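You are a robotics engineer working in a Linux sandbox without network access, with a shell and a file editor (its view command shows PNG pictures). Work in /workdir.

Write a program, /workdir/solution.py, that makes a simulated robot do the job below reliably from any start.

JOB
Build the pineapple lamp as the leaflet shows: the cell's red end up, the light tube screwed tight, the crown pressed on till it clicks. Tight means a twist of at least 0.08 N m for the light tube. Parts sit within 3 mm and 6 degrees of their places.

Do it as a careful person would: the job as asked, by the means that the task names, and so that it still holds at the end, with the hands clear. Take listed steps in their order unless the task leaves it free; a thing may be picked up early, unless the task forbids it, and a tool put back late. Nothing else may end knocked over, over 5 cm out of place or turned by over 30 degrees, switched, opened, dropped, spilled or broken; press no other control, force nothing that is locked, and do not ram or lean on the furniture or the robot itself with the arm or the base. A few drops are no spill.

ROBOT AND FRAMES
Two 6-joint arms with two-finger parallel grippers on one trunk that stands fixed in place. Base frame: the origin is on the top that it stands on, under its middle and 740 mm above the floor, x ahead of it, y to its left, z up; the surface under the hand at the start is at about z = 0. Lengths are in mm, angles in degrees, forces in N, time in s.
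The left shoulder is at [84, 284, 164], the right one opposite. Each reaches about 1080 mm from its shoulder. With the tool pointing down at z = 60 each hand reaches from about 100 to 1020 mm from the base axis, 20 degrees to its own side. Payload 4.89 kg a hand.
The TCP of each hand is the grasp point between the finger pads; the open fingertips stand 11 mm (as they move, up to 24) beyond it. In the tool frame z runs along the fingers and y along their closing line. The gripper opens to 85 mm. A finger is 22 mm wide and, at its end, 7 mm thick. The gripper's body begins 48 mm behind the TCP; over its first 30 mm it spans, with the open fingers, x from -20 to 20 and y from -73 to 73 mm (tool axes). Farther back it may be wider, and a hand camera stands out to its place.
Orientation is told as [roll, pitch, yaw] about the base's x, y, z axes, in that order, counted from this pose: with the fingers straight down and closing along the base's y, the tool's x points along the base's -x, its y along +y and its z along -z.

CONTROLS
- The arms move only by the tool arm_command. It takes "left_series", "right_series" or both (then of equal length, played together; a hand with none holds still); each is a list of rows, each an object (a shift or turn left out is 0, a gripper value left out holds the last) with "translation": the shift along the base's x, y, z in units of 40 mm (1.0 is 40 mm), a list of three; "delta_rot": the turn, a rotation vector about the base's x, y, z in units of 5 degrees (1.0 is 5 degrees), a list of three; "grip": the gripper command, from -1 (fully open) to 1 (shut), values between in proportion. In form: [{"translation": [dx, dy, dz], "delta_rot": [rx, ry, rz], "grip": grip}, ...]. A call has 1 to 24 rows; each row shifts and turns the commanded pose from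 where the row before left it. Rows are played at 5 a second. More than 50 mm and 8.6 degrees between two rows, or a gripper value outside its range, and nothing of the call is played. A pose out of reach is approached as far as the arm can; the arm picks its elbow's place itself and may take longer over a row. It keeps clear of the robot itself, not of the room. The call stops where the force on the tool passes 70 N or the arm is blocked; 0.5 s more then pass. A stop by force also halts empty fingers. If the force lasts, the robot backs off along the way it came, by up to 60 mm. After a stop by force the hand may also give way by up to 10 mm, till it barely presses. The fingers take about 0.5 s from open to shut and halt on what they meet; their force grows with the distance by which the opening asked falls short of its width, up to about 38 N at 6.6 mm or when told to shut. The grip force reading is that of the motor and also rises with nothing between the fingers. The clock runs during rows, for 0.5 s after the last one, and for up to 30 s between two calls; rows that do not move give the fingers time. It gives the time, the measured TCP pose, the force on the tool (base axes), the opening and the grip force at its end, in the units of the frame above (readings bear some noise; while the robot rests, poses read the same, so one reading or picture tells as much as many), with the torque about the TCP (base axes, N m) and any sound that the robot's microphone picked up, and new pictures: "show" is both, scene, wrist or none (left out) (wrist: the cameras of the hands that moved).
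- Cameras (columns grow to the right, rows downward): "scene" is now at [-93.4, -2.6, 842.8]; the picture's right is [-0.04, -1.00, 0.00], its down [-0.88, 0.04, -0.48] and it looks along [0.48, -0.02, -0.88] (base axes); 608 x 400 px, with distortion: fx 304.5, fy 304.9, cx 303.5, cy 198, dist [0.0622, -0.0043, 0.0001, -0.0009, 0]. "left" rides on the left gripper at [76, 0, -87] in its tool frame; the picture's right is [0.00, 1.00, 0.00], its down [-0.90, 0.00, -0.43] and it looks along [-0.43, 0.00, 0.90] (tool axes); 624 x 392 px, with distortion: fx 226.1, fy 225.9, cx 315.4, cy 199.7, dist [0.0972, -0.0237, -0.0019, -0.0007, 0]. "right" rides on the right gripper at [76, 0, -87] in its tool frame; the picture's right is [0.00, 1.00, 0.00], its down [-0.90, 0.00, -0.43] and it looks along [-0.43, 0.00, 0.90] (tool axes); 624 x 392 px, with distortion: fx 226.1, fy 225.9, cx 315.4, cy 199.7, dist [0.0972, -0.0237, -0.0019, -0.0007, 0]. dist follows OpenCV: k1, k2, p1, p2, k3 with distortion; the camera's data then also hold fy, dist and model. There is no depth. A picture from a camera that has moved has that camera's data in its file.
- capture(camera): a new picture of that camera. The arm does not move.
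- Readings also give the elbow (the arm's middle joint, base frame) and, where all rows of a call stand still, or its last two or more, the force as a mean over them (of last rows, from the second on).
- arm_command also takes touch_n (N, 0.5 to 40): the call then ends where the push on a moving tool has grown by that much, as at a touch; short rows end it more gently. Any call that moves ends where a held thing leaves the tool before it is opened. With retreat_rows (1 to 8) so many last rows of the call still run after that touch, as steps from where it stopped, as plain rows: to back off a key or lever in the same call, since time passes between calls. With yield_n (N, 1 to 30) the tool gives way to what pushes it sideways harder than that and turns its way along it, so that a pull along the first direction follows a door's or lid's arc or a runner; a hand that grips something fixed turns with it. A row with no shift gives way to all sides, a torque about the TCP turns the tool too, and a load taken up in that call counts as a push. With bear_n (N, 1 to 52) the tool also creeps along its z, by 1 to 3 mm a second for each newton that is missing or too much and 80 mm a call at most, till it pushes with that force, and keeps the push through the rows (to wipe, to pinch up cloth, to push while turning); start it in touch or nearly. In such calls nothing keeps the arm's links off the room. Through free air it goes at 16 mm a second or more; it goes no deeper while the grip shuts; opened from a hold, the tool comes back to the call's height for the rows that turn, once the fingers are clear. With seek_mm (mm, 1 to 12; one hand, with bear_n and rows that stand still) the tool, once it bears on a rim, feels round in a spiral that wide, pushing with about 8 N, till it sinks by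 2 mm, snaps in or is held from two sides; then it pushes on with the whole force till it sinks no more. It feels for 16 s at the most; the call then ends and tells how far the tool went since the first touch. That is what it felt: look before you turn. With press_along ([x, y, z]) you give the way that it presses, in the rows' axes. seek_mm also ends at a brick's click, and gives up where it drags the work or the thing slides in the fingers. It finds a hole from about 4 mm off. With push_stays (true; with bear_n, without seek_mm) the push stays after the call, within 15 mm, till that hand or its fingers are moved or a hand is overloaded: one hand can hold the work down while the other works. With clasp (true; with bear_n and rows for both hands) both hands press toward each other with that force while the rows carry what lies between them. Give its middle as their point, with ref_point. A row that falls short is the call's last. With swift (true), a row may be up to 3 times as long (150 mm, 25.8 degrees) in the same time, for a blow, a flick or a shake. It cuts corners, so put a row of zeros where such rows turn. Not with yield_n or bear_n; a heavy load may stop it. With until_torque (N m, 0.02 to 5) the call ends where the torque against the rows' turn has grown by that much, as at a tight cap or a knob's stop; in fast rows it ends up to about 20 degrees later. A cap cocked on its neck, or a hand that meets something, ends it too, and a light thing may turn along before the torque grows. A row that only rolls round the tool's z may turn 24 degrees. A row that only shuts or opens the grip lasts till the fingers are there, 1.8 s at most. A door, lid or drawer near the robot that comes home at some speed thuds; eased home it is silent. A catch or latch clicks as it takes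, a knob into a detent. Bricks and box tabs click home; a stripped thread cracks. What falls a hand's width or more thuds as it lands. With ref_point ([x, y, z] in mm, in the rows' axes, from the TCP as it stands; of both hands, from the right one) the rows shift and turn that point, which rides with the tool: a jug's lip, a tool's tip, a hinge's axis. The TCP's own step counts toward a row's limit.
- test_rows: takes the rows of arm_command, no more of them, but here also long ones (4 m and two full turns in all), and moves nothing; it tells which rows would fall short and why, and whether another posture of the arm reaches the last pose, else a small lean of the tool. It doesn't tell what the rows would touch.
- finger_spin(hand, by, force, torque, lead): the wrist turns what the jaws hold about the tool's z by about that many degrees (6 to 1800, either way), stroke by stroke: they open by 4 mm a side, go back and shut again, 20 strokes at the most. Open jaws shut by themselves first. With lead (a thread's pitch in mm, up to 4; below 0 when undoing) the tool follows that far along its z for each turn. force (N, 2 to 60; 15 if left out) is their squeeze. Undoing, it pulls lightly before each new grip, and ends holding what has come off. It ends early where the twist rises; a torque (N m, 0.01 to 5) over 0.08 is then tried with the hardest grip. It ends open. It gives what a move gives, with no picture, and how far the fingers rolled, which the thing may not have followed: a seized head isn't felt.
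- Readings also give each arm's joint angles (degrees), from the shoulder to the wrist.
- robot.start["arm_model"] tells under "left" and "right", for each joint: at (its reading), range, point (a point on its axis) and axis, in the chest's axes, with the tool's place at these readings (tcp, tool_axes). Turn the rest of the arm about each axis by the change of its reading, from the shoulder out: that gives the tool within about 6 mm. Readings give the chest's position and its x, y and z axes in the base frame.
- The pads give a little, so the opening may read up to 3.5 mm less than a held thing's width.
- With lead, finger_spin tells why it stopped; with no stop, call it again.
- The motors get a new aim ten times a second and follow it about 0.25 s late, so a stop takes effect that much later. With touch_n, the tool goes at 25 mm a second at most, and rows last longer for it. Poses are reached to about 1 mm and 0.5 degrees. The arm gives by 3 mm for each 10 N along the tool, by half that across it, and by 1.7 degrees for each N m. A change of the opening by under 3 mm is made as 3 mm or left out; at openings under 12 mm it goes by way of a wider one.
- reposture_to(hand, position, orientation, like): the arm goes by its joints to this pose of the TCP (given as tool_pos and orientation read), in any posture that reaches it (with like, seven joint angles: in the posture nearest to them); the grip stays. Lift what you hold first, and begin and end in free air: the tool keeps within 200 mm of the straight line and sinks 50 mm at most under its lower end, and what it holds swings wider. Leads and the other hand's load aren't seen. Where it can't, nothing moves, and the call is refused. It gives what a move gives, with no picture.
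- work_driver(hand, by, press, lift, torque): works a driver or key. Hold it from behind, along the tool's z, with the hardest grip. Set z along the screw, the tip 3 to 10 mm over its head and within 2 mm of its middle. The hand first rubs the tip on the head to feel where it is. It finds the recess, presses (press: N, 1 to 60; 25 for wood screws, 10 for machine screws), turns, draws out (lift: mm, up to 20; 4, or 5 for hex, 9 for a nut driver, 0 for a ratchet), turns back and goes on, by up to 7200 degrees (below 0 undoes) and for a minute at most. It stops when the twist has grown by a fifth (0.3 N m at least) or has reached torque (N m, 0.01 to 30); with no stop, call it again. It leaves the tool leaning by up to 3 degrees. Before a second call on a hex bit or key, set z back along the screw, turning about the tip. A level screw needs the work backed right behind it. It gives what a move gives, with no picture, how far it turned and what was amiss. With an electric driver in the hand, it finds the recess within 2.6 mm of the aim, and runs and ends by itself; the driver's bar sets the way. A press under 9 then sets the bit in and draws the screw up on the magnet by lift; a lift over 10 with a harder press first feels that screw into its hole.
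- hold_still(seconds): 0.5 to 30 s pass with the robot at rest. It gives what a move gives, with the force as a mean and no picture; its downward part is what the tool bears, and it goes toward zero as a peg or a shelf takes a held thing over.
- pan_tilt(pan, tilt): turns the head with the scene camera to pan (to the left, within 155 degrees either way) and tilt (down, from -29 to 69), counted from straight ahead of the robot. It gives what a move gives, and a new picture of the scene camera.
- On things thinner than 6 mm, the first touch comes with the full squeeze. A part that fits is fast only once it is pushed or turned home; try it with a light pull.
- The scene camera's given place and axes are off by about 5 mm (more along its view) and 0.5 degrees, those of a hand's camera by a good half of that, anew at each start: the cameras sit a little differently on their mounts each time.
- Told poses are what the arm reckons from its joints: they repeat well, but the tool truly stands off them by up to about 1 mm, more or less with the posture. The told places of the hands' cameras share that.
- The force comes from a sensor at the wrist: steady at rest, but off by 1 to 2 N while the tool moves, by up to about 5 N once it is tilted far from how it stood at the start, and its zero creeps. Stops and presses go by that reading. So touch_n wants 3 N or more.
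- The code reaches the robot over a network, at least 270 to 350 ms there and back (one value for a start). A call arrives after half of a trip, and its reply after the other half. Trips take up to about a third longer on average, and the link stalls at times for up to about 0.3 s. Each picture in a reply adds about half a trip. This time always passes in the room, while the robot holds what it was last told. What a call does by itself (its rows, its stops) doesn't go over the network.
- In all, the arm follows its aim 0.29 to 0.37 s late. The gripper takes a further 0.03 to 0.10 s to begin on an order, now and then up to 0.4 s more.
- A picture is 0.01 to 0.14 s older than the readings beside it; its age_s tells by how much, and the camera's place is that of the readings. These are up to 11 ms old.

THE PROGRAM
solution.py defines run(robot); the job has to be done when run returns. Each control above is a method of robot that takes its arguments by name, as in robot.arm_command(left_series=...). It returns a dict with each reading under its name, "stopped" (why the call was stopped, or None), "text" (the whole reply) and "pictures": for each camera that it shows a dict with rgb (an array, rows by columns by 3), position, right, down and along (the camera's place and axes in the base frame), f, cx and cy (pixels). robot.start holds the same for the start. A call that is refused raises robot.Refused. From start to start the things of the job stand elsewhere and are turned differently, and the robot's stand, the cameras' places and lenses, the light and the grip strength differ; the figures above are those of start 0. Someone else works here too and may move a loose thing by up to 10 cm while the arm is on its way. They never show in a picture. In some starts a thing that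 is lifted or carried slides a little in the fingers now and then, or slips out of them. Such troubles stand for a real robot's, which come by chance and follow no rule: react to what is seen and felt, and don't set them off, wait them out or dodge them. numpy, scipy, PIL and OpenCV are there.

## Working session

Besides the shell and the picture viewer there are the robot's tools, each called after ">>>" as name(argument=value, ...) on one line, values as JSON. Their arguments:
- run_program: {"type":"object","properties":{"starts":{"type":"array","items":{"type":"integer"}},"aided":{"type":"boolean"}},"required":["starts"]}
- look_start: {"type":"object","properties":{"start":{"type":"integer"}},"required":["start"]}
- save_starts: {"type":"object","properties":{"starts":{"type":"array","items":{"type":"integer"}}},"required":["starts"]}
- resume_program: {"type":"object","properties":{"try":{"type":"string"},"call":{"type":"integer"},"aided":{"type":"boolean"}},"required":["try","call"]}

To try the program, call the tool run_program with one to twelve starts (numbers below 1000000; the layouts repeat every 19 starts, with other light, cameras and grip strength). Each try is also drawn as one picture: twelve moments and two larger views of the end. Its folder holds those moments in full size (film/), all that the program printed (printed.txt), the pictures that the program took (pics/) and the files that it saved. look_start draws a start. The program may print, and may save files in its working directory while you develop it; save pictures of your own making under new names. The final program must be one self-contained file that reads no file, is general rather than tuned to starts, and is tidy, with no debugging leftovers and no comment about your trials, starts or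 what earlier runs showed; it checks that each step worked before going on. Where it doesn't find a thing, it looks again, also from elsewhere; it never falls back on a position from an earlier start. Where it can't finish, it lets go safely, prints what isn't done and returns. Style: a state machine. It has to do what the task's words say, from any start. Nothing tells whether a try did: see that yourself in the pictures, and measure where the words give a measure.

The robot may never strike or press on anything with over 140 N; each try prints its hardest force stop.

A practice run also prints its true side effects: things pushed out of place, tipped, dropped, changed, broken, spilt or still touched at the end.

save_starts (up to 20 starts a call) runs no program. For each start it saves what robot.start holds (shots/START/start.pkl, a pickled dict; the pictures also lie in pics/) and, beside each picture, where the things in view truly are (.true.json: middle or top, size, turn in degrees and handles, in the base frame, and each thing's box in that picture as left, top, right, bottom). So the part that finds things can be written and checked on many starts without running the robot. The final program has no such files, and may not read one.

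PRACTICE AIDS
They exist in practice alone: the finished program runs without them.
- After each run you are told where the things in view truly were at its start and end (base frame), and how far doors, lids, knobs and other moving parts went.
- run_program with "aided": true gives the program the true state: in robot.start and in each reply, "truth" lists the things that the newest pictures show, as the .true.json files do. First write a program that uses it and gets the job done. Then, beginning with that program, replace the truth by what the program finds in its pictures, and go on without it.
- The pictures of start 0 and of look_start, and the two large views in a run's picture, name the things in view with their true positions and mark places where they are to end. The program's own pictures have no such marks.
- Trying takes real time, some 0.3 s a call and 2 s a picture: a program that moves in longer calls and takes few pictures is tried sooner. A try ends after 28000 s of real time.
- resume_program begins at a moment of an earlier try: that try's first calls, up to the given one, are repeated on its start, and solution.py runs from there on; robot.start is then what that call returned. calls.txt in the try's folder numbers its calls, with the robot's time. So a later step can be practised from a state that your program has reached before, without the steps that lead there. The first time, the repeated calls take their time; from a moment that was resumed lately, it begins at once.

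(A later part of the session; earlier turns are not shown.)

```bash
cd /workdir/dev && cat src/a_head.py src/b_parts.py src/c_body.py
```

```text
"""Builds the pineapple lamp: cell, light tube, three rings, leaf collar and crown.

One arm (the builder) fits every part; the other only fetches what the builder cannot reach.
The head camera maps the table, and the hand cameras locate parts by fitting their outlines.
Lengths are in mm, angles in degrees, forces in N and torques in N m.

A *stance* is a tool pose [x, y, z, yaw, lean]; the fingers' closing line is always level.
A part's *pose* is a 4 x 4 matrix with its origin in the middle of the part's bottom face.
"""
from collections import Counter
from contextlib import suppress
from dataclasses import dataclass
from enum import Enum, auto
from itertools import product

import cv2
import numpy as np
from scipy.ndimage import gaussian_filter1d
from scipy.spatial.distance import cdist
from scipy.spatial.transform import Rotation


class Setback(Exception):
    """A step did not work; the job recovers and tries again."""


class NoWay(Setback):
    """A planned stance cannot be reached; nothing has moved."""


# ------------------------------------------------------------------------------- geometry

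UP = np.array([0.0, 0.0, 1.0])
NO_BALLS = np.zeros((0, 4))
TOOL_DOWN = np.diag([-1.0, 1.0, -1.0])


def dot(a, b):
    return (a * b).sum(-1)


def norm(a):
    return np.sqrt(dot(a, a))


def wrap(angle, period=360.0):
    return (angle + period / 2) % period - period / 2


def heading(vector):
    return np.degrees(np.arctan2(vector[1], vector[0]))


def level(yaw):
    """The level unit vector, or vectors, with the given heading."""
    angle = np.radians(yaw)
    return np.stack([np.cos(angle), np.sin(angle), np.zeros_like(angle)], -1)


def frame(origin=(0, 0, 0), turn=(0, 0, 0)):
    """A pose from its origin and a rotation vector."""
    pose = np.eye(4)
    pose[:3, :3] = Rotation.from_rotvec(np.radians(turn)).as_matrix()
    pose[:3, 3] = origin
    return pose


def nudged(pose, pivot, shift, turn):
    """A pose turned about a point and then shifted."""
    return frame(pivot + shift, turn) @ frame(-pivot) @ pose


def apply(pose, points):
    return np.asarray(points, float) @ pose[:3, :3].T + pose[:3, 3]


def carried(pose, balls):
    """Balls (rows of x, y, z, radius) moved by a pose."""
    return np.c_[apply(pose, balls[:, :3]), balls[:, 3]]


def distance_to(balls, points):
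    """How far each point lies from the nearest of the balls."""
    return (cdist(points, balls[:, :3]) - balls[:, 3]).min(1)


def in_sight(eye, points, balls):
    """For each point, whether the straight line to it from the eye misses all the balls."""
    offsets, lengths = balls[:, :3] - eye, norm(points - eye)[:, None]
    along = (points - eye) / lengths @ offsets.T
    return ~((dot(offsets, offsets) - along ** 2 < balls[:, 3] ** 2) & (along > 0) & (along < lengths)).any(1)


def chain(start, end, radius, count):
    """A row of balls that stands for a rod."""
    return np.c_[np.linspace(start, end, count), np.full(count, radius)]


def circle(radius, height, count=48):
    return radius * level(np.arange(count) * 360 / count) + height * UP


def wreath(radius, height, size, count):
    """A circle of balls that stands for a ring."""
    return np.c_[circle(radius, height, count), np.full(count, size)]


def tool_axes(stances):
    stances = np.atleast_2d(stances)
    return Rotation.from_euler("yz", stances[:, [4, 3]], degrees=True).as_matrix() @ TOOL_DOWN


def tool_pose(stance):
    pose = frame(stance[:3])
    pose[:3, :3] = tool_axes(stance)[0]
    return pose


def stances_at(point, offset, yaws, lean):
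    """The stances, one for each yaw, that bring a point of the tool frame to a world point."""
    stances = np.zeros((len(yaws), 5))
    stances[:, 3], stances[:, 4] = yaws, lean
    stances[:, :3] = point - tool_axes(stances) @ np.asarray(offset, float)
    return stances


def raised(stance, height):
    return stance + np.array([0, 0, height, 0, 0])


def tilt_of(pose):
    return np.degrees(np.arccos(np.clip(pose[2, 2], -1, 1)))


def on_its_side(pose):
    return abs(tilt_of(pose) - 90) < 45


def upright_lean(held):
    """The lean that stands a part upright, from its pose in the tool frame."""
    return np.degrees(np.arctan2(held[0, 2], -held[2, 2]))


# ---------------------------------------------------------------------------------- parts

@dataclass(eq=False)
class Piece:
    """A convex piece of a part in one colour."""
    colour: str
    points: np.ndarray


def turned(colour, *profile):
    """A piece of revolution from (radius, height) pairs."""
    return Piece(colour, np.vstack([circle(radius, height) for radius, height in profile]))


def leaves(count, phase, root, tip, radii):
    """A whorl of spindle leaves from a (radius, height) root to such a tip, with evenly spaced radii."""
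    out, up = np.subtract(tip, root)
    spindle = turned("green", *zip(radii, np.linspace(0, np.hypot(out, up), len(radii)))).points[::6]
    leaf = apply(frame([root[0], 0, root[1]], [0, heading([up, out]), 0]), spindle)
    return [Piece("green", apply(frame(turn=UP * (phase + 360 * k / count)), leaf)) for k in range(count)]


@dataclass(eq=False)
class Part:
    name: str
    pieces: list
    balls: np.ndarray       # its bulk, for clearances and lines of sight
    width: float = 0        # between the pads
    hub: float = 0          # a lesser width at which the pads may come to hold it
    hold: float = 0         # height on its axis at which the pads take it
    reach: float = 0        # how far the fingertips pass that point
    leans: tuple = (0, 0)   # least and most lean of the tool with which it can be fitted
    mouth: float = 0        # height of its bottom as it meets the lamp
    seat: float = 0         # height of its bottom in the finished lamp
    bore: float = 0         # radius of the hole through its first piece
    whorl: float = 0        # angle after which its outer leaves repeat
    tilts: tuple = (0,)     # at which it can rest on the table

    def __post_init__(self):
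        self.points = np.vstack([piece.points for piece in self.pieces])
        self.height = self.points[:, 2].max()
        self.radius = norm(self.points[:, :2]).max()
        self.gape = 2 * self.radius + 14    # opening with which the fingers pass it

    def middle(self, pose):
        return apply(pose, UP * self.height / 2)

    def floor(self, pose):
        return apply(pose, self.points)[:, 2].min()

    def resting(self, tilt):
        """Its pose on the table at a tilt, with its middle over the origin."""
        pose = frame(turn=[tilt, 0, 0])
        return frame(-np.r_[self.middle(pose)[:2], self.floor(pose)]) @ pose

    def let_down(self, pose, ground=0):
        """The pose in which it comes to rest when it is let go on level ground."""
        tipping = min((tilt - tilt_of(pose) for tilt in self.tilts), key=abs)
        pose = nudged(pose, self.middle(pose), 0, tipping * level(heading(pose[:3, 2]) + 90))
        return frame(UP * (ground - self.floor(pose))) @ pose

    def spins(self, pose):
        """The pose turned about the part's own axis, as far as that changes its look."""
        return [pose @ frame(turn=UP * self.whorl * k / 5) for k in range(10 if self.whorl else 1)]


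FOOT = Part("lamp foot",
            [turned("wood", (45, 0), (46, 20), (42, 24))],
            np.vstack([wreath(34, 13, 14, 12), [0, 0, 17, 20]]))
CELL = Part("cell",
            [turned("blue", (9, 0), (9, 40)), turned("red", (8.7, 40), (8.7, 48))],
            chain([0, 0, 8], [0, 0, 43], 11, 4),
            width=18, hold=42, reach=12, mouth=33, seat=8, tilts=(0, 90, 180))
TUBE = Part("light tube",
            [turned("brass", (14.7, 0), (14.7, 12)), turned("white", (15, 12), (15, 68.5), (11.5, 72)),
             turned("brass", (3.5, 72), (3.5, 93.5))],
            np.vstack([chain([0, 0, 12], [0, 0, 60], 18, 4), chain([0, 0, 80], [0, 0, 90], 6, 2)]),
            width=30, hold=55, reach=14, mouth=58, seat=24, tilts=(90, 0))
ORANGE = Part("orange ring",
              [turned("orange", (19.4, 0), (24.3, 5), (27.5, 12), (28, 19), (26, 24))],
              wreath(15, 13, 15, 7),
              width=53.5, hold=19, reach=11, leans=(35, 45), mouth=118, seat=24, bore=16.2, tilts=(0, 180, 90))
YELLOW = Part("yellow ring",
              [turned("yellow", (26.3, 0), (28.8, 5), (29, 12), (28.8, 19), (26.3, 24))],
              wreath(16, 12, 15, 7),
              width=56, hold=13, reach=8, leans=(0, 35), mouth=118, seat=48, bore=16.2, tilts=(0, 90))
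GREEN = Part("green ring",
             [turned("lime", (25.7, 0), (27.7, 5), (27, 12), (24.2, 19), (19.3, 24))],
             wreath(15, 11, 15, 7),
             width=54, hold=8, reach=6, mouth=118, seat=72, bore=16.2, tilts=(0, 180, 90))
COLLAR = Part("leaf collar",
              [turned("green", (19.5, 0), (19.5, 10)), *leaves(8, 0, (15, 6), (27.5, 17.6), (2, 3.8, 3.3, 0.9))],
              np.vstack([wreath(22, 12, 11, 8), [0, 0, 0, 13]]),
              width=57, hub=39, hold=17, reach=11, mouth=118, seat=96, bore=5, whorl=45, tilts=(0, 180))
CROWN = Part("leaf crown",
             [turned("green", (11.7, 0), (11.7, 22), (10, 28)),
              *leaves(6, 0, (5.3, 24), (18.8, 51.3), (2.5, 3.6, 2.9, 0.4)),
              *leaves(3, 30, (2, 28), (7, 59.5), (1.5, 3.2, 3, 1))],
             np.vstack([chain([0, 0, 9], [0, 0, 24], 14, 2), wreath(12, 46, 10, 6), [0, 0, 52, 10]]),
             width=24, hold=17, reach=8, leans=(45, 55), mouth=118, seat=107, whorl=60, tilts=(84, 0))
ORDER = (CELL, TUBE, ORANGE, YELLOW, GREEN, COLLAR, CROWN)
PARTS = (FOOT, *ORDER)
SLIM = (CELL, TUBE)     # these can stand on the foot beside its socket

# The leaflet's origin is the middle of its bottom edge; it leans back along its x.
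LEAFLET = Part("leaflet",
               [Piece("white", np.array([[135 * up, y, 265 * up] for up in np.linspace(0, 1, 7)
                                         for y in np.linspace(-210, 210, 9)]))],
               NO_BALLS)


# ------------------------------------------------------------------------ the robot's body

SHOULDER = np.array([60.0, -420.0, 164.0])      # of the right arm; the left is its mirror image
UPPER_ARM, FOREARM, WRIST_OFFSET, WRIST_LINK, HAND = 425.0, 392.0, 134.0, 100.0, 242.0
JOINT_LOW = np.array([-165, -90, 5, -62, 18, -170])
JOINT_HIGH = np.array([165, 108, 161, 268, 162, 170])
FULL_OPENING = 85.0
BODY_MARGIN, MAST_MARGIN = 20.0, -6.0           # where the controller begins to refuse a pose
MAST = np.vstack([chain([-8, 0, 100], [-160, 0, 800], 22, 30), chain([45, 0, 90], [-100, 0, 90], 27, 8),
                  [-10, 0, 20, 53]])
ARM_BASES = np.array([[60, -420, 20, 85], [60, 420, 20, 85]])


def fingertip(opening):
    """How far the fingertips stand beyond the TCP."""
    return np.sqrt(57.15 ** 2 - (opening / 2 - 5.3) ** 2) - 32.7


def finger_balls(opening):
    gap, tip = opening / 2, fingertip(opening)
    quarter = np.array([[7.5, gap + 3.5, tip - 3.5, 4], [4, gap + 7, tip - 12, 7.5],
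                        [4, gap + 7, tip - 22, 7.5], [4, gap + 7, tip - 32, 7.5],
                        [10, gap + 9, tip - 46, 9], [8, gap + 23, tip - 49, 10],
                        [7, 42 + opening / 4, -52, 12], [8, 55 + opening / 12, -70 - opening / 8, 13]])
    return np.vstack([quarter * [x, y, 1, 1] for x in (-1, 1) for y in (-1, 1)])


def hand_balls(opening):
    """The gripper, its camera and the last wrist link, in the tool frame."""
    return np.vstack([finger_balls(opening), chain([0, -28, -70], [0, 28, -70], 22, 3),
                      [82, 0, -99, 24], [52, 0, -116, 12], chain([0, 0, -120], [0, 0, -260], 42, 5)])


def mirror(side):
    return np.array([1.0, -1.0 if side == "left" else 1.0, 1.0])


def parked(side):
    """The stance, swung outward and back, in which an arm is out of the way and of the view."""
    sign = mirror(side)[1]
    return np.array([-190, -770 * sign, 380, -140 * sign, 0])


def aside(side):
    """A stance that frees most of the head camera's view but keeps a held part low over the table."""
    return np.array([300, -380 * mirror(side)[1], 160, 0, 0])


def drawn_in(side, stance):
    """The stance moved so near to the shoulder that the arm can swing round without meeting a wall."""
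    shoulder = (SHOULDER * mirror(side))[:2]
    return np.r_[shoulder + (stance[:2] - shoulder) * 380 / norm(stance[:2] - shoulder), stance[2:]]


def overlook(side, lean):
    """A stance high over the table, from which the hand camera can stand in for the head's."""
    sign = mirror(side)[1]
    return np.array([230, -150 * sign, 400, 15 * sign, lean])


def posture(side, stances):
    """Joint angles at each stance, and the balls of the arm's inner and outer links there."""
    stances = np.atleast_2d(stances)
    axes, flip = tool_axes(stances), mirror(side)
    tool_x, tool_z = axes[:, :, 0] * flip, axes[:, :, 2] * flip
    wrist = stances[:, :3] * flip - HAND * tool_z - SHOULDER
    swing = np.radians(heading(wrist.T)) - np.arcsin(np.minimum(1, WRIST_OFFSET / norm(wrist[:, :2])))
    out = level(np.degrees(swing))
    inward = np.cross(UP, out)
    link = np.cross(tool_z, inward)
    link /= np.maximum(norm(link), 1e-6)[:, None]
    knee = wrist - WRIST_LINK * link
    far, high = dot(knee, out), knee[:, 2]
    bend = np.arccos(np.clip((far ** 2 + high ** 2 - UPPER_ARM ** 2 - FOREARM ** 2)
                             / (2 * UPPER_ARM * FOREARM), -1, 1))
    lift = np.arctan2(far, high) - np.arctan2(FOREARM * np.sin(bend), UPPER_ARM + FOREARM * np.cos(bend))
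    joints = np.degrees(np.stack([
        swing, lift, bend, lift + bend + np.arctan2(link[:, 2], dot(link, out)),
        np.arccos(np.clip(dot(tool_z, inward), -1, 1)),
        np.arctan2(dot(np.cross(tool_x, link), tool_z), -dot(link, tool_x))], 1))
    upper = UPPER_ARM * (np.sin(lift)[:, None] * out + np.cos(lift)[:, None] * UP)

    def rods(*spans):
        return np.concatenate([
            np.dstack([(np.linspace(start, end, count, axis=1) + SHOULDER) * flip,
                       np.full((len(stances), count), radius)])
            for start, end, radius, count in spans], 1)

    inner = rods((0 * out - 110 * UP, 0 * out + 20 * UP, 66, 4), (40 * inward, 158 * inward, 62, 4),
                 (138 * inward + 0.12 * upper, 138 * inward + 0.9 * upper, 54, 8))
    outer = rods((upper + 20 * inward, upper + 140 * inward, 66, 3),
                 (upper + 7 * inward, upper + 1.1 * (knee - 127 * inward - upper), 42, 9),
                 (knee - 147 * inward, knee, 43, 5), (knee + 35 * link, wrist + 10 * link, 44, 3))
    return joints, inner, outer


def arm_balls(side, stance, opening):
    _, inner, outer = posture(side, stance)
    return np.vstack([inner[0], outer[0], carried(tool_pose(stance), hand_balls(opening))])


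def unwound(side, stances):
    """The stances with the whole turns added to their yaws that match the last joint's angle."""
    stances = np.array(stances, float, ndmin=2)
    joints = posture(side, stances)[0]
    natural = (joints[:, 0] - joints[:, 5]) * mirror(side)[1]
    stances[:, 3] = natural + wrap(stances[:, 3] - natural)
    return stances


# ---------------------------------------------------------------------------- room to move

STANCE_SCALE = np.array([1, 1, 1, 1.5, 4])      # about how far the hand sweeps for each unit
TRAVEL_HEIGHT = 56.0                            # over every loose part
TRAVEL_ROOM = 14.0
BACK_ROW, BACK_ROW_HEIGHT = 100.0, 85.0         # other things stand from so far behind the leaflet's edge


def span(a, b):
    return norm((a - b) * STANCE_SCALE)


def between(a, b, spacing=10.0):
    return np.linspace(a, b, int(span(a, b) / spacing) + 2)


def swing(side, start, goal):
    """Waypoints between two stances on an arc round the shoulder."""
    flip = mirror(side)
    ends = [stance[:3] * flip - SHOULDER for stance in (start, goal)]
    count = int(abs(heading(ends[1]) - heading(ends[0])) / 50) + 3
    way = np.linspace(start, goal, count)
    radii = np.maximum(np.linspace(*(norm(end[:2]) for end in ends), count), 340)
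    way[:, :2] = ((SHOULDER + radii[:, None] * level(np.linspace(*map(heading, ends), count))) * flip)[:, :2]
    return list(way[1:-1])


class Space:
    """The room that one arm has, with a given opening and load, while the other is parked."""

    def __init__(self, side, opening, things, leaflet, load=NO_BALLS):
        other = "left" if side == "right" else "right"
        self.side = side
        self.tool = np.vstack([hand_balls(opening), load])
        self.obstacles = np.vstack([things, MAST + [0, 0, 0, MAST_MARGIN],
                                    arm_balls(other, parked(other), FULL_OPENING) + [0, 0, 0, BODY_MARGIN]])
        self.to_leaflet = np.linalg.inv(leaflet)
        self.back_row, self.wall = leaflet[0, 3] + BACK_ROW, leaflet[0, 3] + 200

    def measure(self, stances):
        """For each stance, the room around the arm (no more than its spare reach) and its lowest point's height."""
        stances = np.atleast_2d(stances)
        joints, inner, outer = posture(self.side, stances)
        tool = stances[:, None, :3] + self.tool[:, :3] @ tool_axes(stances).transpose(0, 2, 1)
        centres = np.concatenate([outer[..., :3], tool], 1)
        radii = np.r_[outer[0, :, 3], self.tool[:, 3]]
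        x, y, z = np.moveaxis(apply(self.to_leaflet, centres), -1, 0)
        gaps = np.min([np.max([0.454 * z - 0.891 * x, np.abs(y) - 210, z - 265], 0) - 8,
                       np.maximum(self.back_row - centres[..., 0], centres[..., 2] - BACK_ROW_HEIGHT),
                       self.wall - centres[..., 0],
                       np.where(radii > 20, centres[..., 2], np.inf),
                       [distance_to(self.obstacles, points) for points in centres]], 0)
        past_forearm = np.s_[:, 12:]
        own = [distance_to(links, points) for links, points in zip(inner, centres[past_forearm])]
        gaps[past_forearm] = np.minimum(gaps[past_forearm], np.array(own) - BODY_MARGIN)
        off_base_axis = norm(outer[:, -1, :2] - inner[:, 0, :2]) > 1.5 * WRIST_OFFSET
        in_range = off_base_axis & ((joints > JOINT_LOW) & (joints < JOINT_HIGH)).all(1)
        spare_reach = (UPPER_ARM + FOREARM) * (1 - np.cos(np.radians(joints[:, 2] / 2))) - 5
        room = np.minimum((gaps - radii).min(1), spare_reach)
        return np.where(in_range, room, -np.inf), (centres[..., 2] - radii).min(1)

    def room(self, stances, lifts=(0,)):
        """The least room of each stance and of those that lie by the lifts above it."""
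        stances = np.atleast_2d(stances)
        least = np.full(len(stances), np.inf)
        for lift in lifts:
            left = least > 0
            if left.any():
                least[left] = np.minimum(least[left], self.measure(raised(stances[left], lift))[0])
        return least

    def route(self, start, goal):
        """Waypoints from one stance to another, or None. The way may be tight near a tight end."""
        rooms, heights = self.measure([start, goal])
        floor = min(TRAVEL_HEIGHT, heights.min() - 1)

        def free(*stops):
            for a, b in zip(stops, stops[1:]):
                way = between(a, b)
                room, height = self.measure(way)
                wanted = np.minimum(rooms[0] + 0.1 * span(way, start), rooms[1] + 0.1 * span(way, goal))
                if (room < np.minimum(TRAVEL_ROOM, wanted - 2)).any() or (height < floor).any():
                    return False
            return True

        if free(start, goal):
            return [goal]
        for extra, detour in product((0, 40, 90, 160), ([], swing(self.side, start, goal))):
            top = max(start[2], goal[2]) + extra
            way = [*(raised(stop, top - stop[2]) for stop in (start, *detour, goal)), goal]
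            if free(start, *way):
                return straightened([start, *way], free)
        way = grow_trees(start, goal, free)
        return way and straightened(way, free)


def grow_trees(start, goal, free):
    """Joins two stances by growing a random tree from each."""
    dice = np.random.default_rng(0)
    low = np.minimum(np.minimum(start, goal), [60, -200, 120, start[3] - 90, -30])
    high = np.maximum(np.maximum(start, goal), [480, 200, 400, start[3] + 90, 30])
    trees = [[[start]], [[goal]]]
    for turn in range(500):
        tree, other = trees[turn % 2], trees[1 - turn % 2]
        target = dice.uniform(low, high)
        branch = min(tree, key=lambda way: span(way[-1], target))
        node = branch[-1] + (target - branch[-1]) * min(1, dice.uniform(40, 250) / span(branch[-1], target))
        if free(branch[-1], node):
            tree.append(branch + [node])
            meeting = min(other, key=lambda way: span(way[-1], node))
            if free(node, meeting[-1]):
                way = tree[-1] + meeting[::-1]
                return way[::-1] if turn % 2 else way
    return None


def straightened(way, free):
    """The waypoints after the first, without those that a straight move can skip."""
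    kept, at = [], 0
    while at < len(way) - 1:
        at = next(k for k in range(len(way) - 1, at, -1) if k == at + 1 or free(way[at], way[k]))
        kept.append(way[at])
    return kept
```

```bash
cd /workdir/dev && cat src/d_arm.py src/e_sight.py
```

```text
# --------------------------------------------------------------------------- moving an arm

MOST_ROWS = 24
GIVE = 0.3      # how far the arm gives for each newton


class Arm:
    """Turns stances into rows and keeps track of the commanded pose."""

    def __init__(self, robot, side):
        self.robot, self.side = robot, side
        self.reply = robot.start
        self.aim = self.pose
        self.mount = np.eye(4)      # correction of the hand camera's told pose
        self.calibrated = False
        self.clicked = False        # whether a snap was heard since the fingers last moved

    def reading(self, name):
        return np.array(self.reply[f"{self.side}_{name}"], float)

    @property
    def pose(self):
        pose = frame(self.reading("tool_pos"))
        turn = Rotation.from_euler("xyz", self.reading("orientation"), degrees=True)
        pose[:3, :3] = turn.as_matrix() @ TOOL_DOWN
        return pose

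    @property
    def stance(self):
        """The commanded pose as a stance."""
        yaw = heading(self.aim[:3, 1]) - 90
        lean = np.degrees(np.arctan2(self.aim[2, 0], -self.aim[2, 2]))
        return unwound(self.side, [*self.aim[:3, 3], yaw, lean])[0]

    @property
    def opening(self):
        return float(self.reading("opening"))

    @property
    def push(self):
        return self.reading("contact_force")[2]

    @property
    def twist(self):
        return self.reading("ft_torque")[2]

    def rows_along(self, way, step, turn, rest):
        """Pairs of a row and the commanded pose after it, straight from stance to stance."""
        rows, start, before = [], self.stance, self.aim
        for stance in way:
            change = stance - start
            count = int(max(norm(change[:3]) / step, norm(change[3:]) / turn)) + 1
            for pose in map(tool_pose, np.linspace(start, stance, count + 1)[1:]):
                spin = Rotation.from_matrix(pose[:3, :3] @ before[:3, :3].T).as_rotvec(degrees=True)
                shift = pose[:3, 3] - before[:3, 3]
                rows.append(({"translation": (shift / 40).tolist(), "delta_rot": (spin / 5).tolist()}, pose))
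                before = pose
            rows += [({}, before)] * rest
            start = stance
        return rows

    def play(self, rows, **options):
        """Plays rows; tells whether a touch or torque asked for in the options ended them."""
        for first in range(0, len(rows), MOST_ROWS):
            series, poses = zip(*rows[first:first + MOST_ROWS])
            start, end = self.aim[:3, 3], poses[-1][:3, 3]
            self.reply = self.robot.arm_command(**{f"{self.side}_series": list(series)}, **options)
            self.clicked |= any(word in str(self.reply.get("heard")) for word in ("snap", "click"))
            why = self.reply["stopped"] or ("out of reach" in self.reply["text"] and "out of reach")
            if not why:
                self.aim = poses[-1]
                continue
            self.aim = self.pose
            if "on the row's line" in why and norm(end - start) > 0:
                way = (end - start) / norm(end - start)
                self.aim = min(poses, key=lambda pose: norm(pose[:3, 3] - self.pose[:3, 3])).copy()
                self.aim[:3, 3] = start + way * dot(self.pose[:3, 3] - start, way)
            if "asked" not in why:
                raise Setback(f"the {self.side} arm stopped: {why}")
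            return True
        return False

    def move(self, *way, step=46.0, turn=8.2, rest=1, **options):
        return self.play(self.rows_along(way, step, turn, rest), **options)

    def can_move(self, *way):
        """Asks the controller whether it would get along a way."""
        stretch = max(1, len(self.rows_along(way, 20, 8, 0)) / (MOST_ROWS - len(way)))
        rows = [row for row, _ in self.rows_along(way, 20 * stretch, 8 * stretch, 0)]
        return "fall short" not in self.robot.test_rows(**{f"{self.side}_series": rows})["text"]

    def feel(self, stance, step=3.0):
        """Moves gently toward a stance; tells whether something was touched on the way."""
        return self.move(stance, step=step, touch_n=5)

    def bearing(self, force):
        """The stance at which the hand would press down with a given force."""
        return raised(self.stance, (self.push - force) * GIVE)

    def grip(self, opening):
        self.clicked = False
        if abs(opening - self.opening) > 1:
            self.play([({"grip": 1 - 2 * min(opening, FULL_OPENING) / FULL_OPENING}, self.aim)])

    def rest(self, rows=3):
        self.play([({}, self.aim)] * rows)

    def trim(self):
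        """In free air, keeps the commanded pose on record within the arm's play of the measured one."""
        pose, self.aim = self.pose, self.aim.copy()
        self.aim[:3, 3] = pose[:3, 3] + np.clip(self.aim[:3, 3] - pose[:3, 3], -0.7, 0.7)
        off = Rotation.from_matrix(self.aim[:3, :3] @ pose[:3, :3].T).as_rotvec(degrees=True)
        self.aim[:3, :3] = frame(turn=np.clip(off, -0.15, 0.15))[:3, :3] @ pose[:3, :3]


# ---------------------------------------------------------------------------------- seeing

COLOURS = {     # least and most of hue, saturation and brightness, with the table as grey 1
    "blue": ((208, 0.28, 0.3), (255, 1, 9)),
    "red": ((-25, 0.22, 0.4), (14, 1, 9)),
    "brass": ((22, 0.30, 0.3), (54, 1, 9)),
    "wood": ((22, 0.16, 0.5), (56, 0.58, 9)),
    "orange": ((14, 0.40, 0.4), (39, 1, 9)),
    "yellow": ((40, 0.38, 0.4), (60, 1, 9)),
    "lime": ((61, 0.30, 0.3), (92, 1, 9)),
    "green": ((96, 0.18, 0.15), (155, 1, 9)),
    "white": ((-60, 0.0, 1.35), (300, 0.22, 9)),
}
COLOUR_BITS = {name: 1 << k for k, name in enumerate(COLOURS)}
GRID_STEP = 4
GRID = np.moveaxis(np.mgrid[-160:760:GRID_STEP, -640:640:GRID_STEP, 0:1], 0, -1)[:, :, 0].astype(float)


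def telling_colours(part):
    """The bits of the colours by which a part is known; brass looks like too much else."""
    return sum({COLOUR_BITS[piece.colour] for piece in part.pieces if piece.colour != "brass"})


def sampled(image, pixels):
    """An image's values at a two-dimensional array of pixels; zero outside it."""
    return cv2.remap(image.astype(np.float32, copy=False), pixels.astype(np.float32), None, cv2.INTER_LINEAR)


def fill(canvas, polygon, value):
    cv2.fillConvexPoly(canvas, np.round(16 * polygon).astype(np.int32), value, shift=4)


def hull_of(pixels):
    """Indices of the convex hull, clockwise as the picture shows it."""
    return cv2.convexHull(pixels.astype(np.float32), returnPoints=False).ravel()


def depth_in(polygon, pixels):
    """How far pixels lie inside a convex polygon; below zero outside it."""
    sides = np.roll(polygon, -1, 0) - polygon
    inward = sides[:, ::-1] * [-1, 1] / np.maximum(norm(sides), 1e-9)[:, None]
    return (pixels @ inward.T - dot(polygon, inward)).min(1)


class View:
    """A picture with its camera's geometry. Colours are relative to the table's."""

    def __init__(self, picture, robot_balls, mount=np.eye(4)):
        told = frame(picture["position"])
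        told[:3, :3] = np.transpose([picture[axis] for axis in ("right", "down", "along")])
        self.pose = told @ mount
        self.focal = np.array([picture["f"], picture.get("fy", picture["f"])])
        self.centre = np.array([picture["cx"], picture["cy"]])
        self.distortion = np.array(picture.get("dist", np.zeros(5)), float)
        self.size = np.array(picture["rgb"].shape[1::-1])
        self.robot = robot_balls[norm(robot_balls[:, :3] - self.eye) > robot_balls[:, 3] + 25]
        cloth = GRID[15:165:4, 50:270:4].reshape(-1, 3)
        column, row = self.project(cloth[self.sees(cloth)]).astype(int).T
        rgb = picture["rgb"].astype(np.float32) + 1
        samples = rgb[row, column] if len(row) > 20 else rgb.reshape(-1, 3)
        tint = np.median(samples / samples.mean(1, keepdims=True), 0)
        self.rgb = rgb / (tint * np.median(samples))
        self.light = self.rgb ** 2.2
        hsv = cv2.cvtColor(cv2.GaussianBlur(self.rgb, (3, 3), 0.5), cv2.COLOR_RGB2HSV)
        hsv[..., 0] = (hsv[..., 0] + 60) % 360 - 60
        self.colours = sum((cv2.inRange(hsv, *limits) > 0) * COLOUR_BITS[name] for name, limits in COLOURS.items())
        self.strengths = {name: (self.colours & bit > 0).astype(np.float32) for name, bit in COLOUR_BITS.items()}
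        # Between the fingers white turns dark and blue turns pale, so their edges go by contrast.
        self.strengths["white"] = np.clip(2.5 * np.log(self.rgb.min(2)), -3, 1.6)
        self.strengths["blue"] = np.clip(4 * np.log(self.rgb[..., 2] / self.rgb[..., 0]), -0.6, 1.2)

    @property
    def eye(self):
        return self.pose[:3, 3]

    def tell_apart(self, colour, other):
        """Leaves to a colour only those pixels that cannot be of the other."""
        self.colours[self.colours & COLOUR_BITS[other] > 0] &= ~COLOUR_BITS[colour]
        self.strengths[colour] *= 1 - self.strengths[other]

    def project(self, points, mount=np.eye(4)):
        camera = self.pose @ mount
        local = (points - camera[:3, 3]) @ camera[:3, :3]
        x, y = (local[:, :2] / np.maximum(local[:, 2:], 10)).T
        k1, k2, p1, p2, k3 = self.distortion
        rr = np.minimum(x * x + y * y, 4)
        gain = 1 + rr * (k1 + rr * (k2 + rr * k3)) + 2 * (p1 * y + p2 * x)
        return np.stack([x * gain + p2 * rr, y * gain + p1 * rr], 1) * self.focal + self.centre

    def sees(self, points, blockers=NO_BALLS):
        """Which points lie in the picture with neither the robot nor the blockers before them."""
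        pixels = self.project(points)
        inside = ((pixels > 2) & (pixels < self.size - 3)).all(1) & ((points - self.eye) @ self.pose[:3, 2] > 10)
        return inside & in_sight(self.eye, points, np.vstack([self.robot, blockers]))

    def shapes(self, part, pose):
        """Colour, outline points and their pixels for each piece of a part, the farthest first."""
        eye, shapes = apply(np.linalg.inv(pose), self.eye), []
        for piece in sorted(part.pieces, key=lambda piece: -abs(piece.points[:, 2].mean() - eye[2])):
            pixels = self.project(apply(pose, piece.points))
            near = np.flatnonzero((np.abs(pixels - self.size / 2) < self.size / 2 + 80).all(1))
            if len(near) > 5:
                hull = near[hull_of(pixels[near])]
                shapes.append((piece.colour, piece.points[hull], pixels[hull]))
        return shapes

    def rims(self, part, pose):
        """Points and pixels of the two ends of a part's bore."""
        ends = [circle(part.bore, z) for z in (0, part.pieces[0].points[:, 2].max())] if part.bore else []
        pairs = [(points, self.project(apply(pose, points))) for points in ends]
        return [(points[hull_of(pixels)], pixels[hull_of(pixels)]) for points, pixels in pairs]

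    def cover(self, poses):
        """The pixels that belong to the parts at the given poses, or nearly."""
        canvas = np.zeros(self.size[::-1], np.uint8)
        for part, pose in poses.items():
            for _, _, polygon in self.shapes(part, pose):
                fill(canvas, polygon, 1)
        return cv2.dilate(canvas, np.ones((5, 5))) > 0

    def uncovered(self, points, cover):
        free = self.sees(points)
        column, row = np.round(self.project(points[free])).astype(int).T
        free[free] = ~cover[row, column]
        return free

    def patches(self, part, cover):
        """The points of the table that lie behind the clearest patches of a part's colours."""
        pixels = self.project(GRID.reshape(-1, 3)).reshape(*GRID.shape[:2], 2)
        seen, size = sampled((self.colours & telling_colours(part) > 0) & ~cover, pixels), part.radius / GRID_STEP
        clear = cv2.GaussianBlur(seen, None, size) - cv2.GaussianBlur(seen, None, 2 * size)
        peaks = (clear == cv2.dilate(clear, np.ones((9, 9)))) & (clear > 0.03)
        points = GRID[peaks][np.argsort(-clear[peaks])]
        return points[self.sees(points)][:5]

    def overlap(self, part, pose, cover):
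        """From 0 to 1, how well the colours of the uncovered pixels match the part at a pose."""
        shapes = self.shapes(part, pose)
        if not shapes:
            return 0.0
        corners = np.vstack([polygon for _, _, polygon in shapes])
        margin = 2 + 0.15 * np.ptp(corners, axis=0).max()
        low, high = np.clip([corners.min(0) - margin, corners.max(0) + margin], 0, self.size).astype(int)
        if (high <= low).any():
            return 0.0
        window = np.s_[low[1]:high[1], low[0]:high[0]]
        seen, free = self.colours[window], ~cover[window]
        drawn = np.zeros(seen.shape, np.int32)
        for colour, _, polygon in shapes:
            fill(drawn, polygon - low, COLOUR_BITS[colour])
        if part.bore:
            area, hole = cv2.intersectConvexConvex(*(rim.astype(np.float32) for _, rim in self.rims(part, pose)))
            if area > 16:   # blur narrows the hole by a pixel or so
                fill(drawn, (hole + (hole.mean(0) - hole) * 2.5 / np.sqrt(area))[:, 0] - low, 0)
        either = (drawn > 0) | (seen & telling_colours(part) > 0)
        whole = cv2.contourArea(corners[hull_of(corners)].astype(np.float32))
        return (drawn & seen > 0)[free].sum() / max(either[free].sum(), 0.3 * whole, 8)

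    def outline(self, part, pose):
        """Colour, points and outward directions in the picture for each stretch of a part's outline."""
        shapes, rims = self.shapes(part, pose), self.rims(part, pose)
        for k, (colour, corners, polygon) in enumerate([*shapes, *((part.pieces[0].colour, *rim) for rim in rims)]):
            sides = np.roll(polygon, -1, 0) - polygon
            run = np.r_[0, np.cumsum(norm(sides))]
            at = np.interp(np.arange(0.5, run[-1] - 0.5, 2), run, np.arange(len(run)))
            side = at.astype(int)
            points = corners[side] + (np.roll(corners, -1, 0) - corners)[side] * (at - side)[:, None]
            outward = sides[side, ::-1] * [1, -1] / norm(sides[side])[:, None]
            pixels, shown = self.project(apply(pose, points)), np.ones(len(points), bool)
            if k < len(shapes):
                for j, (other_colour, _, other) in enumerate(shapes):
                    if j > k or j < k and other_colour == colour:
                        shown &= depth_in(other, pixels + 2 * outward) < 0
            else:
                outward, shown = -outward, depth_in(rims[len(shapes) - k + 1][1], pixels - 2 * outward) > 2
            yield colour, points[shown], outward[shown]

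    def edges(self, part, pose, cover, reach):
        """Seeks the part's outline within a reach in pixels. Each row that it gives holds a point
        of the part, the pixel at which that is seen and the outward direction there."""
        rows = [np.zeros((0, 7))]
        for colour, points, outward in self.outline(part, pose):
            free = self.uncovered(apply(pose, points), cover)
            if free.any():
                points, outward = points[free], outward[free]
                pixels, found = self.edge_along(colour, self.project(apply(pose, points)), outward, reach)
                rows.append(np.c_[points, pixels, outward][found])
        return np.vstack(rows)

    def support(self, part, pose, cover, weights=(1, 1)):
        """From 0 to 1, how much of the part's uncovered outline lies on edges of the picture.
        The weights are for edges that face sideways and for those that face up or down."""
        stretches = [np.c_[points, outward ** 2 @ weights] for _, points, outward in self.outline(part, pose)]
        points, worth = np.hsplit(np.vstack([np.zeros((0, 4)), *stretches]), [3])
        edges = self.edges(part, pose, cover, 3)
        hits = np.exp(-0.4 * self.misfit(edges, pose) ** 2) @ edges[:, 5:] ** 2 @ weights
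        return hits / max(worth[self.uncovered(apply(pose, points), cover)].sum(), 0.6 * worth.sum(), 8)

    def likeness(self, part, pose, cover):
        return np.sqrt(self.overlap(part, pose, cover) * self.support(part, pose, cover))

    def edge_along(self, colour, pixels, outward, reach):
        """Where a colour ends along short lines, and on which of them it does."""
        def profiles(image, steps):
            return sampled(image, pixels[:, None] + steps[:, None] * outward[:, None])

        steps = np.arange(-reach - 4, reach + 4.1, 0.5)
        drop = -7.5 * gaussian_filter1d(profiles(self.strengths[colour], steps), 3, order=1, mode="nearest")
        best = np.argmax(drop * np.clip(1 - 0.5 * (steps / reach) ** 2, 0, 1), 1)
        pixels = pixels + steps[best, None] * outward
        near = np.arange(-2.25, 2.3, 0.5)
        for _ in range(2):
            mixed = profiles(self.light, near)
            mixed = mixed[..., 2:] if colour == "white" else mixed - mixed.mean(2, keepdims=True)
            mixed = mixed - mixed[:, -1:]
            share = dot(mixed, mixed[:, :1]) / (dot(mixed[:, :1], mixed[:, :1]) + 1e-6)
            pixels = pixels + (np.clip(share, 0, 1) - 0.5).sum(1, keepdims=True) / 2 * outward
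        return pixels, drop[np.arange(len(best)), best] > 0.5

    def misfit(self, edges, pose, mount=np.eye(4)):
        """By how many pixels the edges lie outside the outline of their part at a pose."""
        return dot(edges[:, 3:5] - self.project(apply(pose, edges[:, :3]), mount), edges[:, 5:])

    def fit(self, part, posed, freedom, cover, reaches=(8, 4, 3, 3)):
        """The pose that lays a part's outline on its edges in the picture. The function posed makes
        a pose of some numbers; freedom tells how far from zero each of these is likely to be."""
        numbers = np.zeros(len(freedom))
        for reach in reaches:
            edges = self.edges(part, posed(numbers), cover, reach)
            if len(edges) >= 10:
                numbers = settled(lambda trial: self.misfit(edges, posed(trial)), numbers, freedom)
        return posed(numbers)


def settled(misfit, numbers, freedom):
    """One step of robust least squares, with a pull of each number toward zero."""
    errors = misfit(numbers)
    slopes = np.transpose([(misfit(numbers + nudge) - errors) / 0.01 for nudge in 0.01 * np.eye(len(numbers))])
    pull, step = np.diag(4.0 / np.square(freedom)), np.zeros(len(numbers))
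    for tolerance in (8, 4, 2, 1, 0.7, 0.5, 0.5):
        left = errors + slopes @ step
        weighted = slopes.T / (1 + (left / max(tolerance, 1.5 * np.median(np.abs(left)))) ** 2)
        step = -np.linalg.solve(weighted @ slopes + pull, weighted @ errors + pull @ numbers)
    return numbers + step
```

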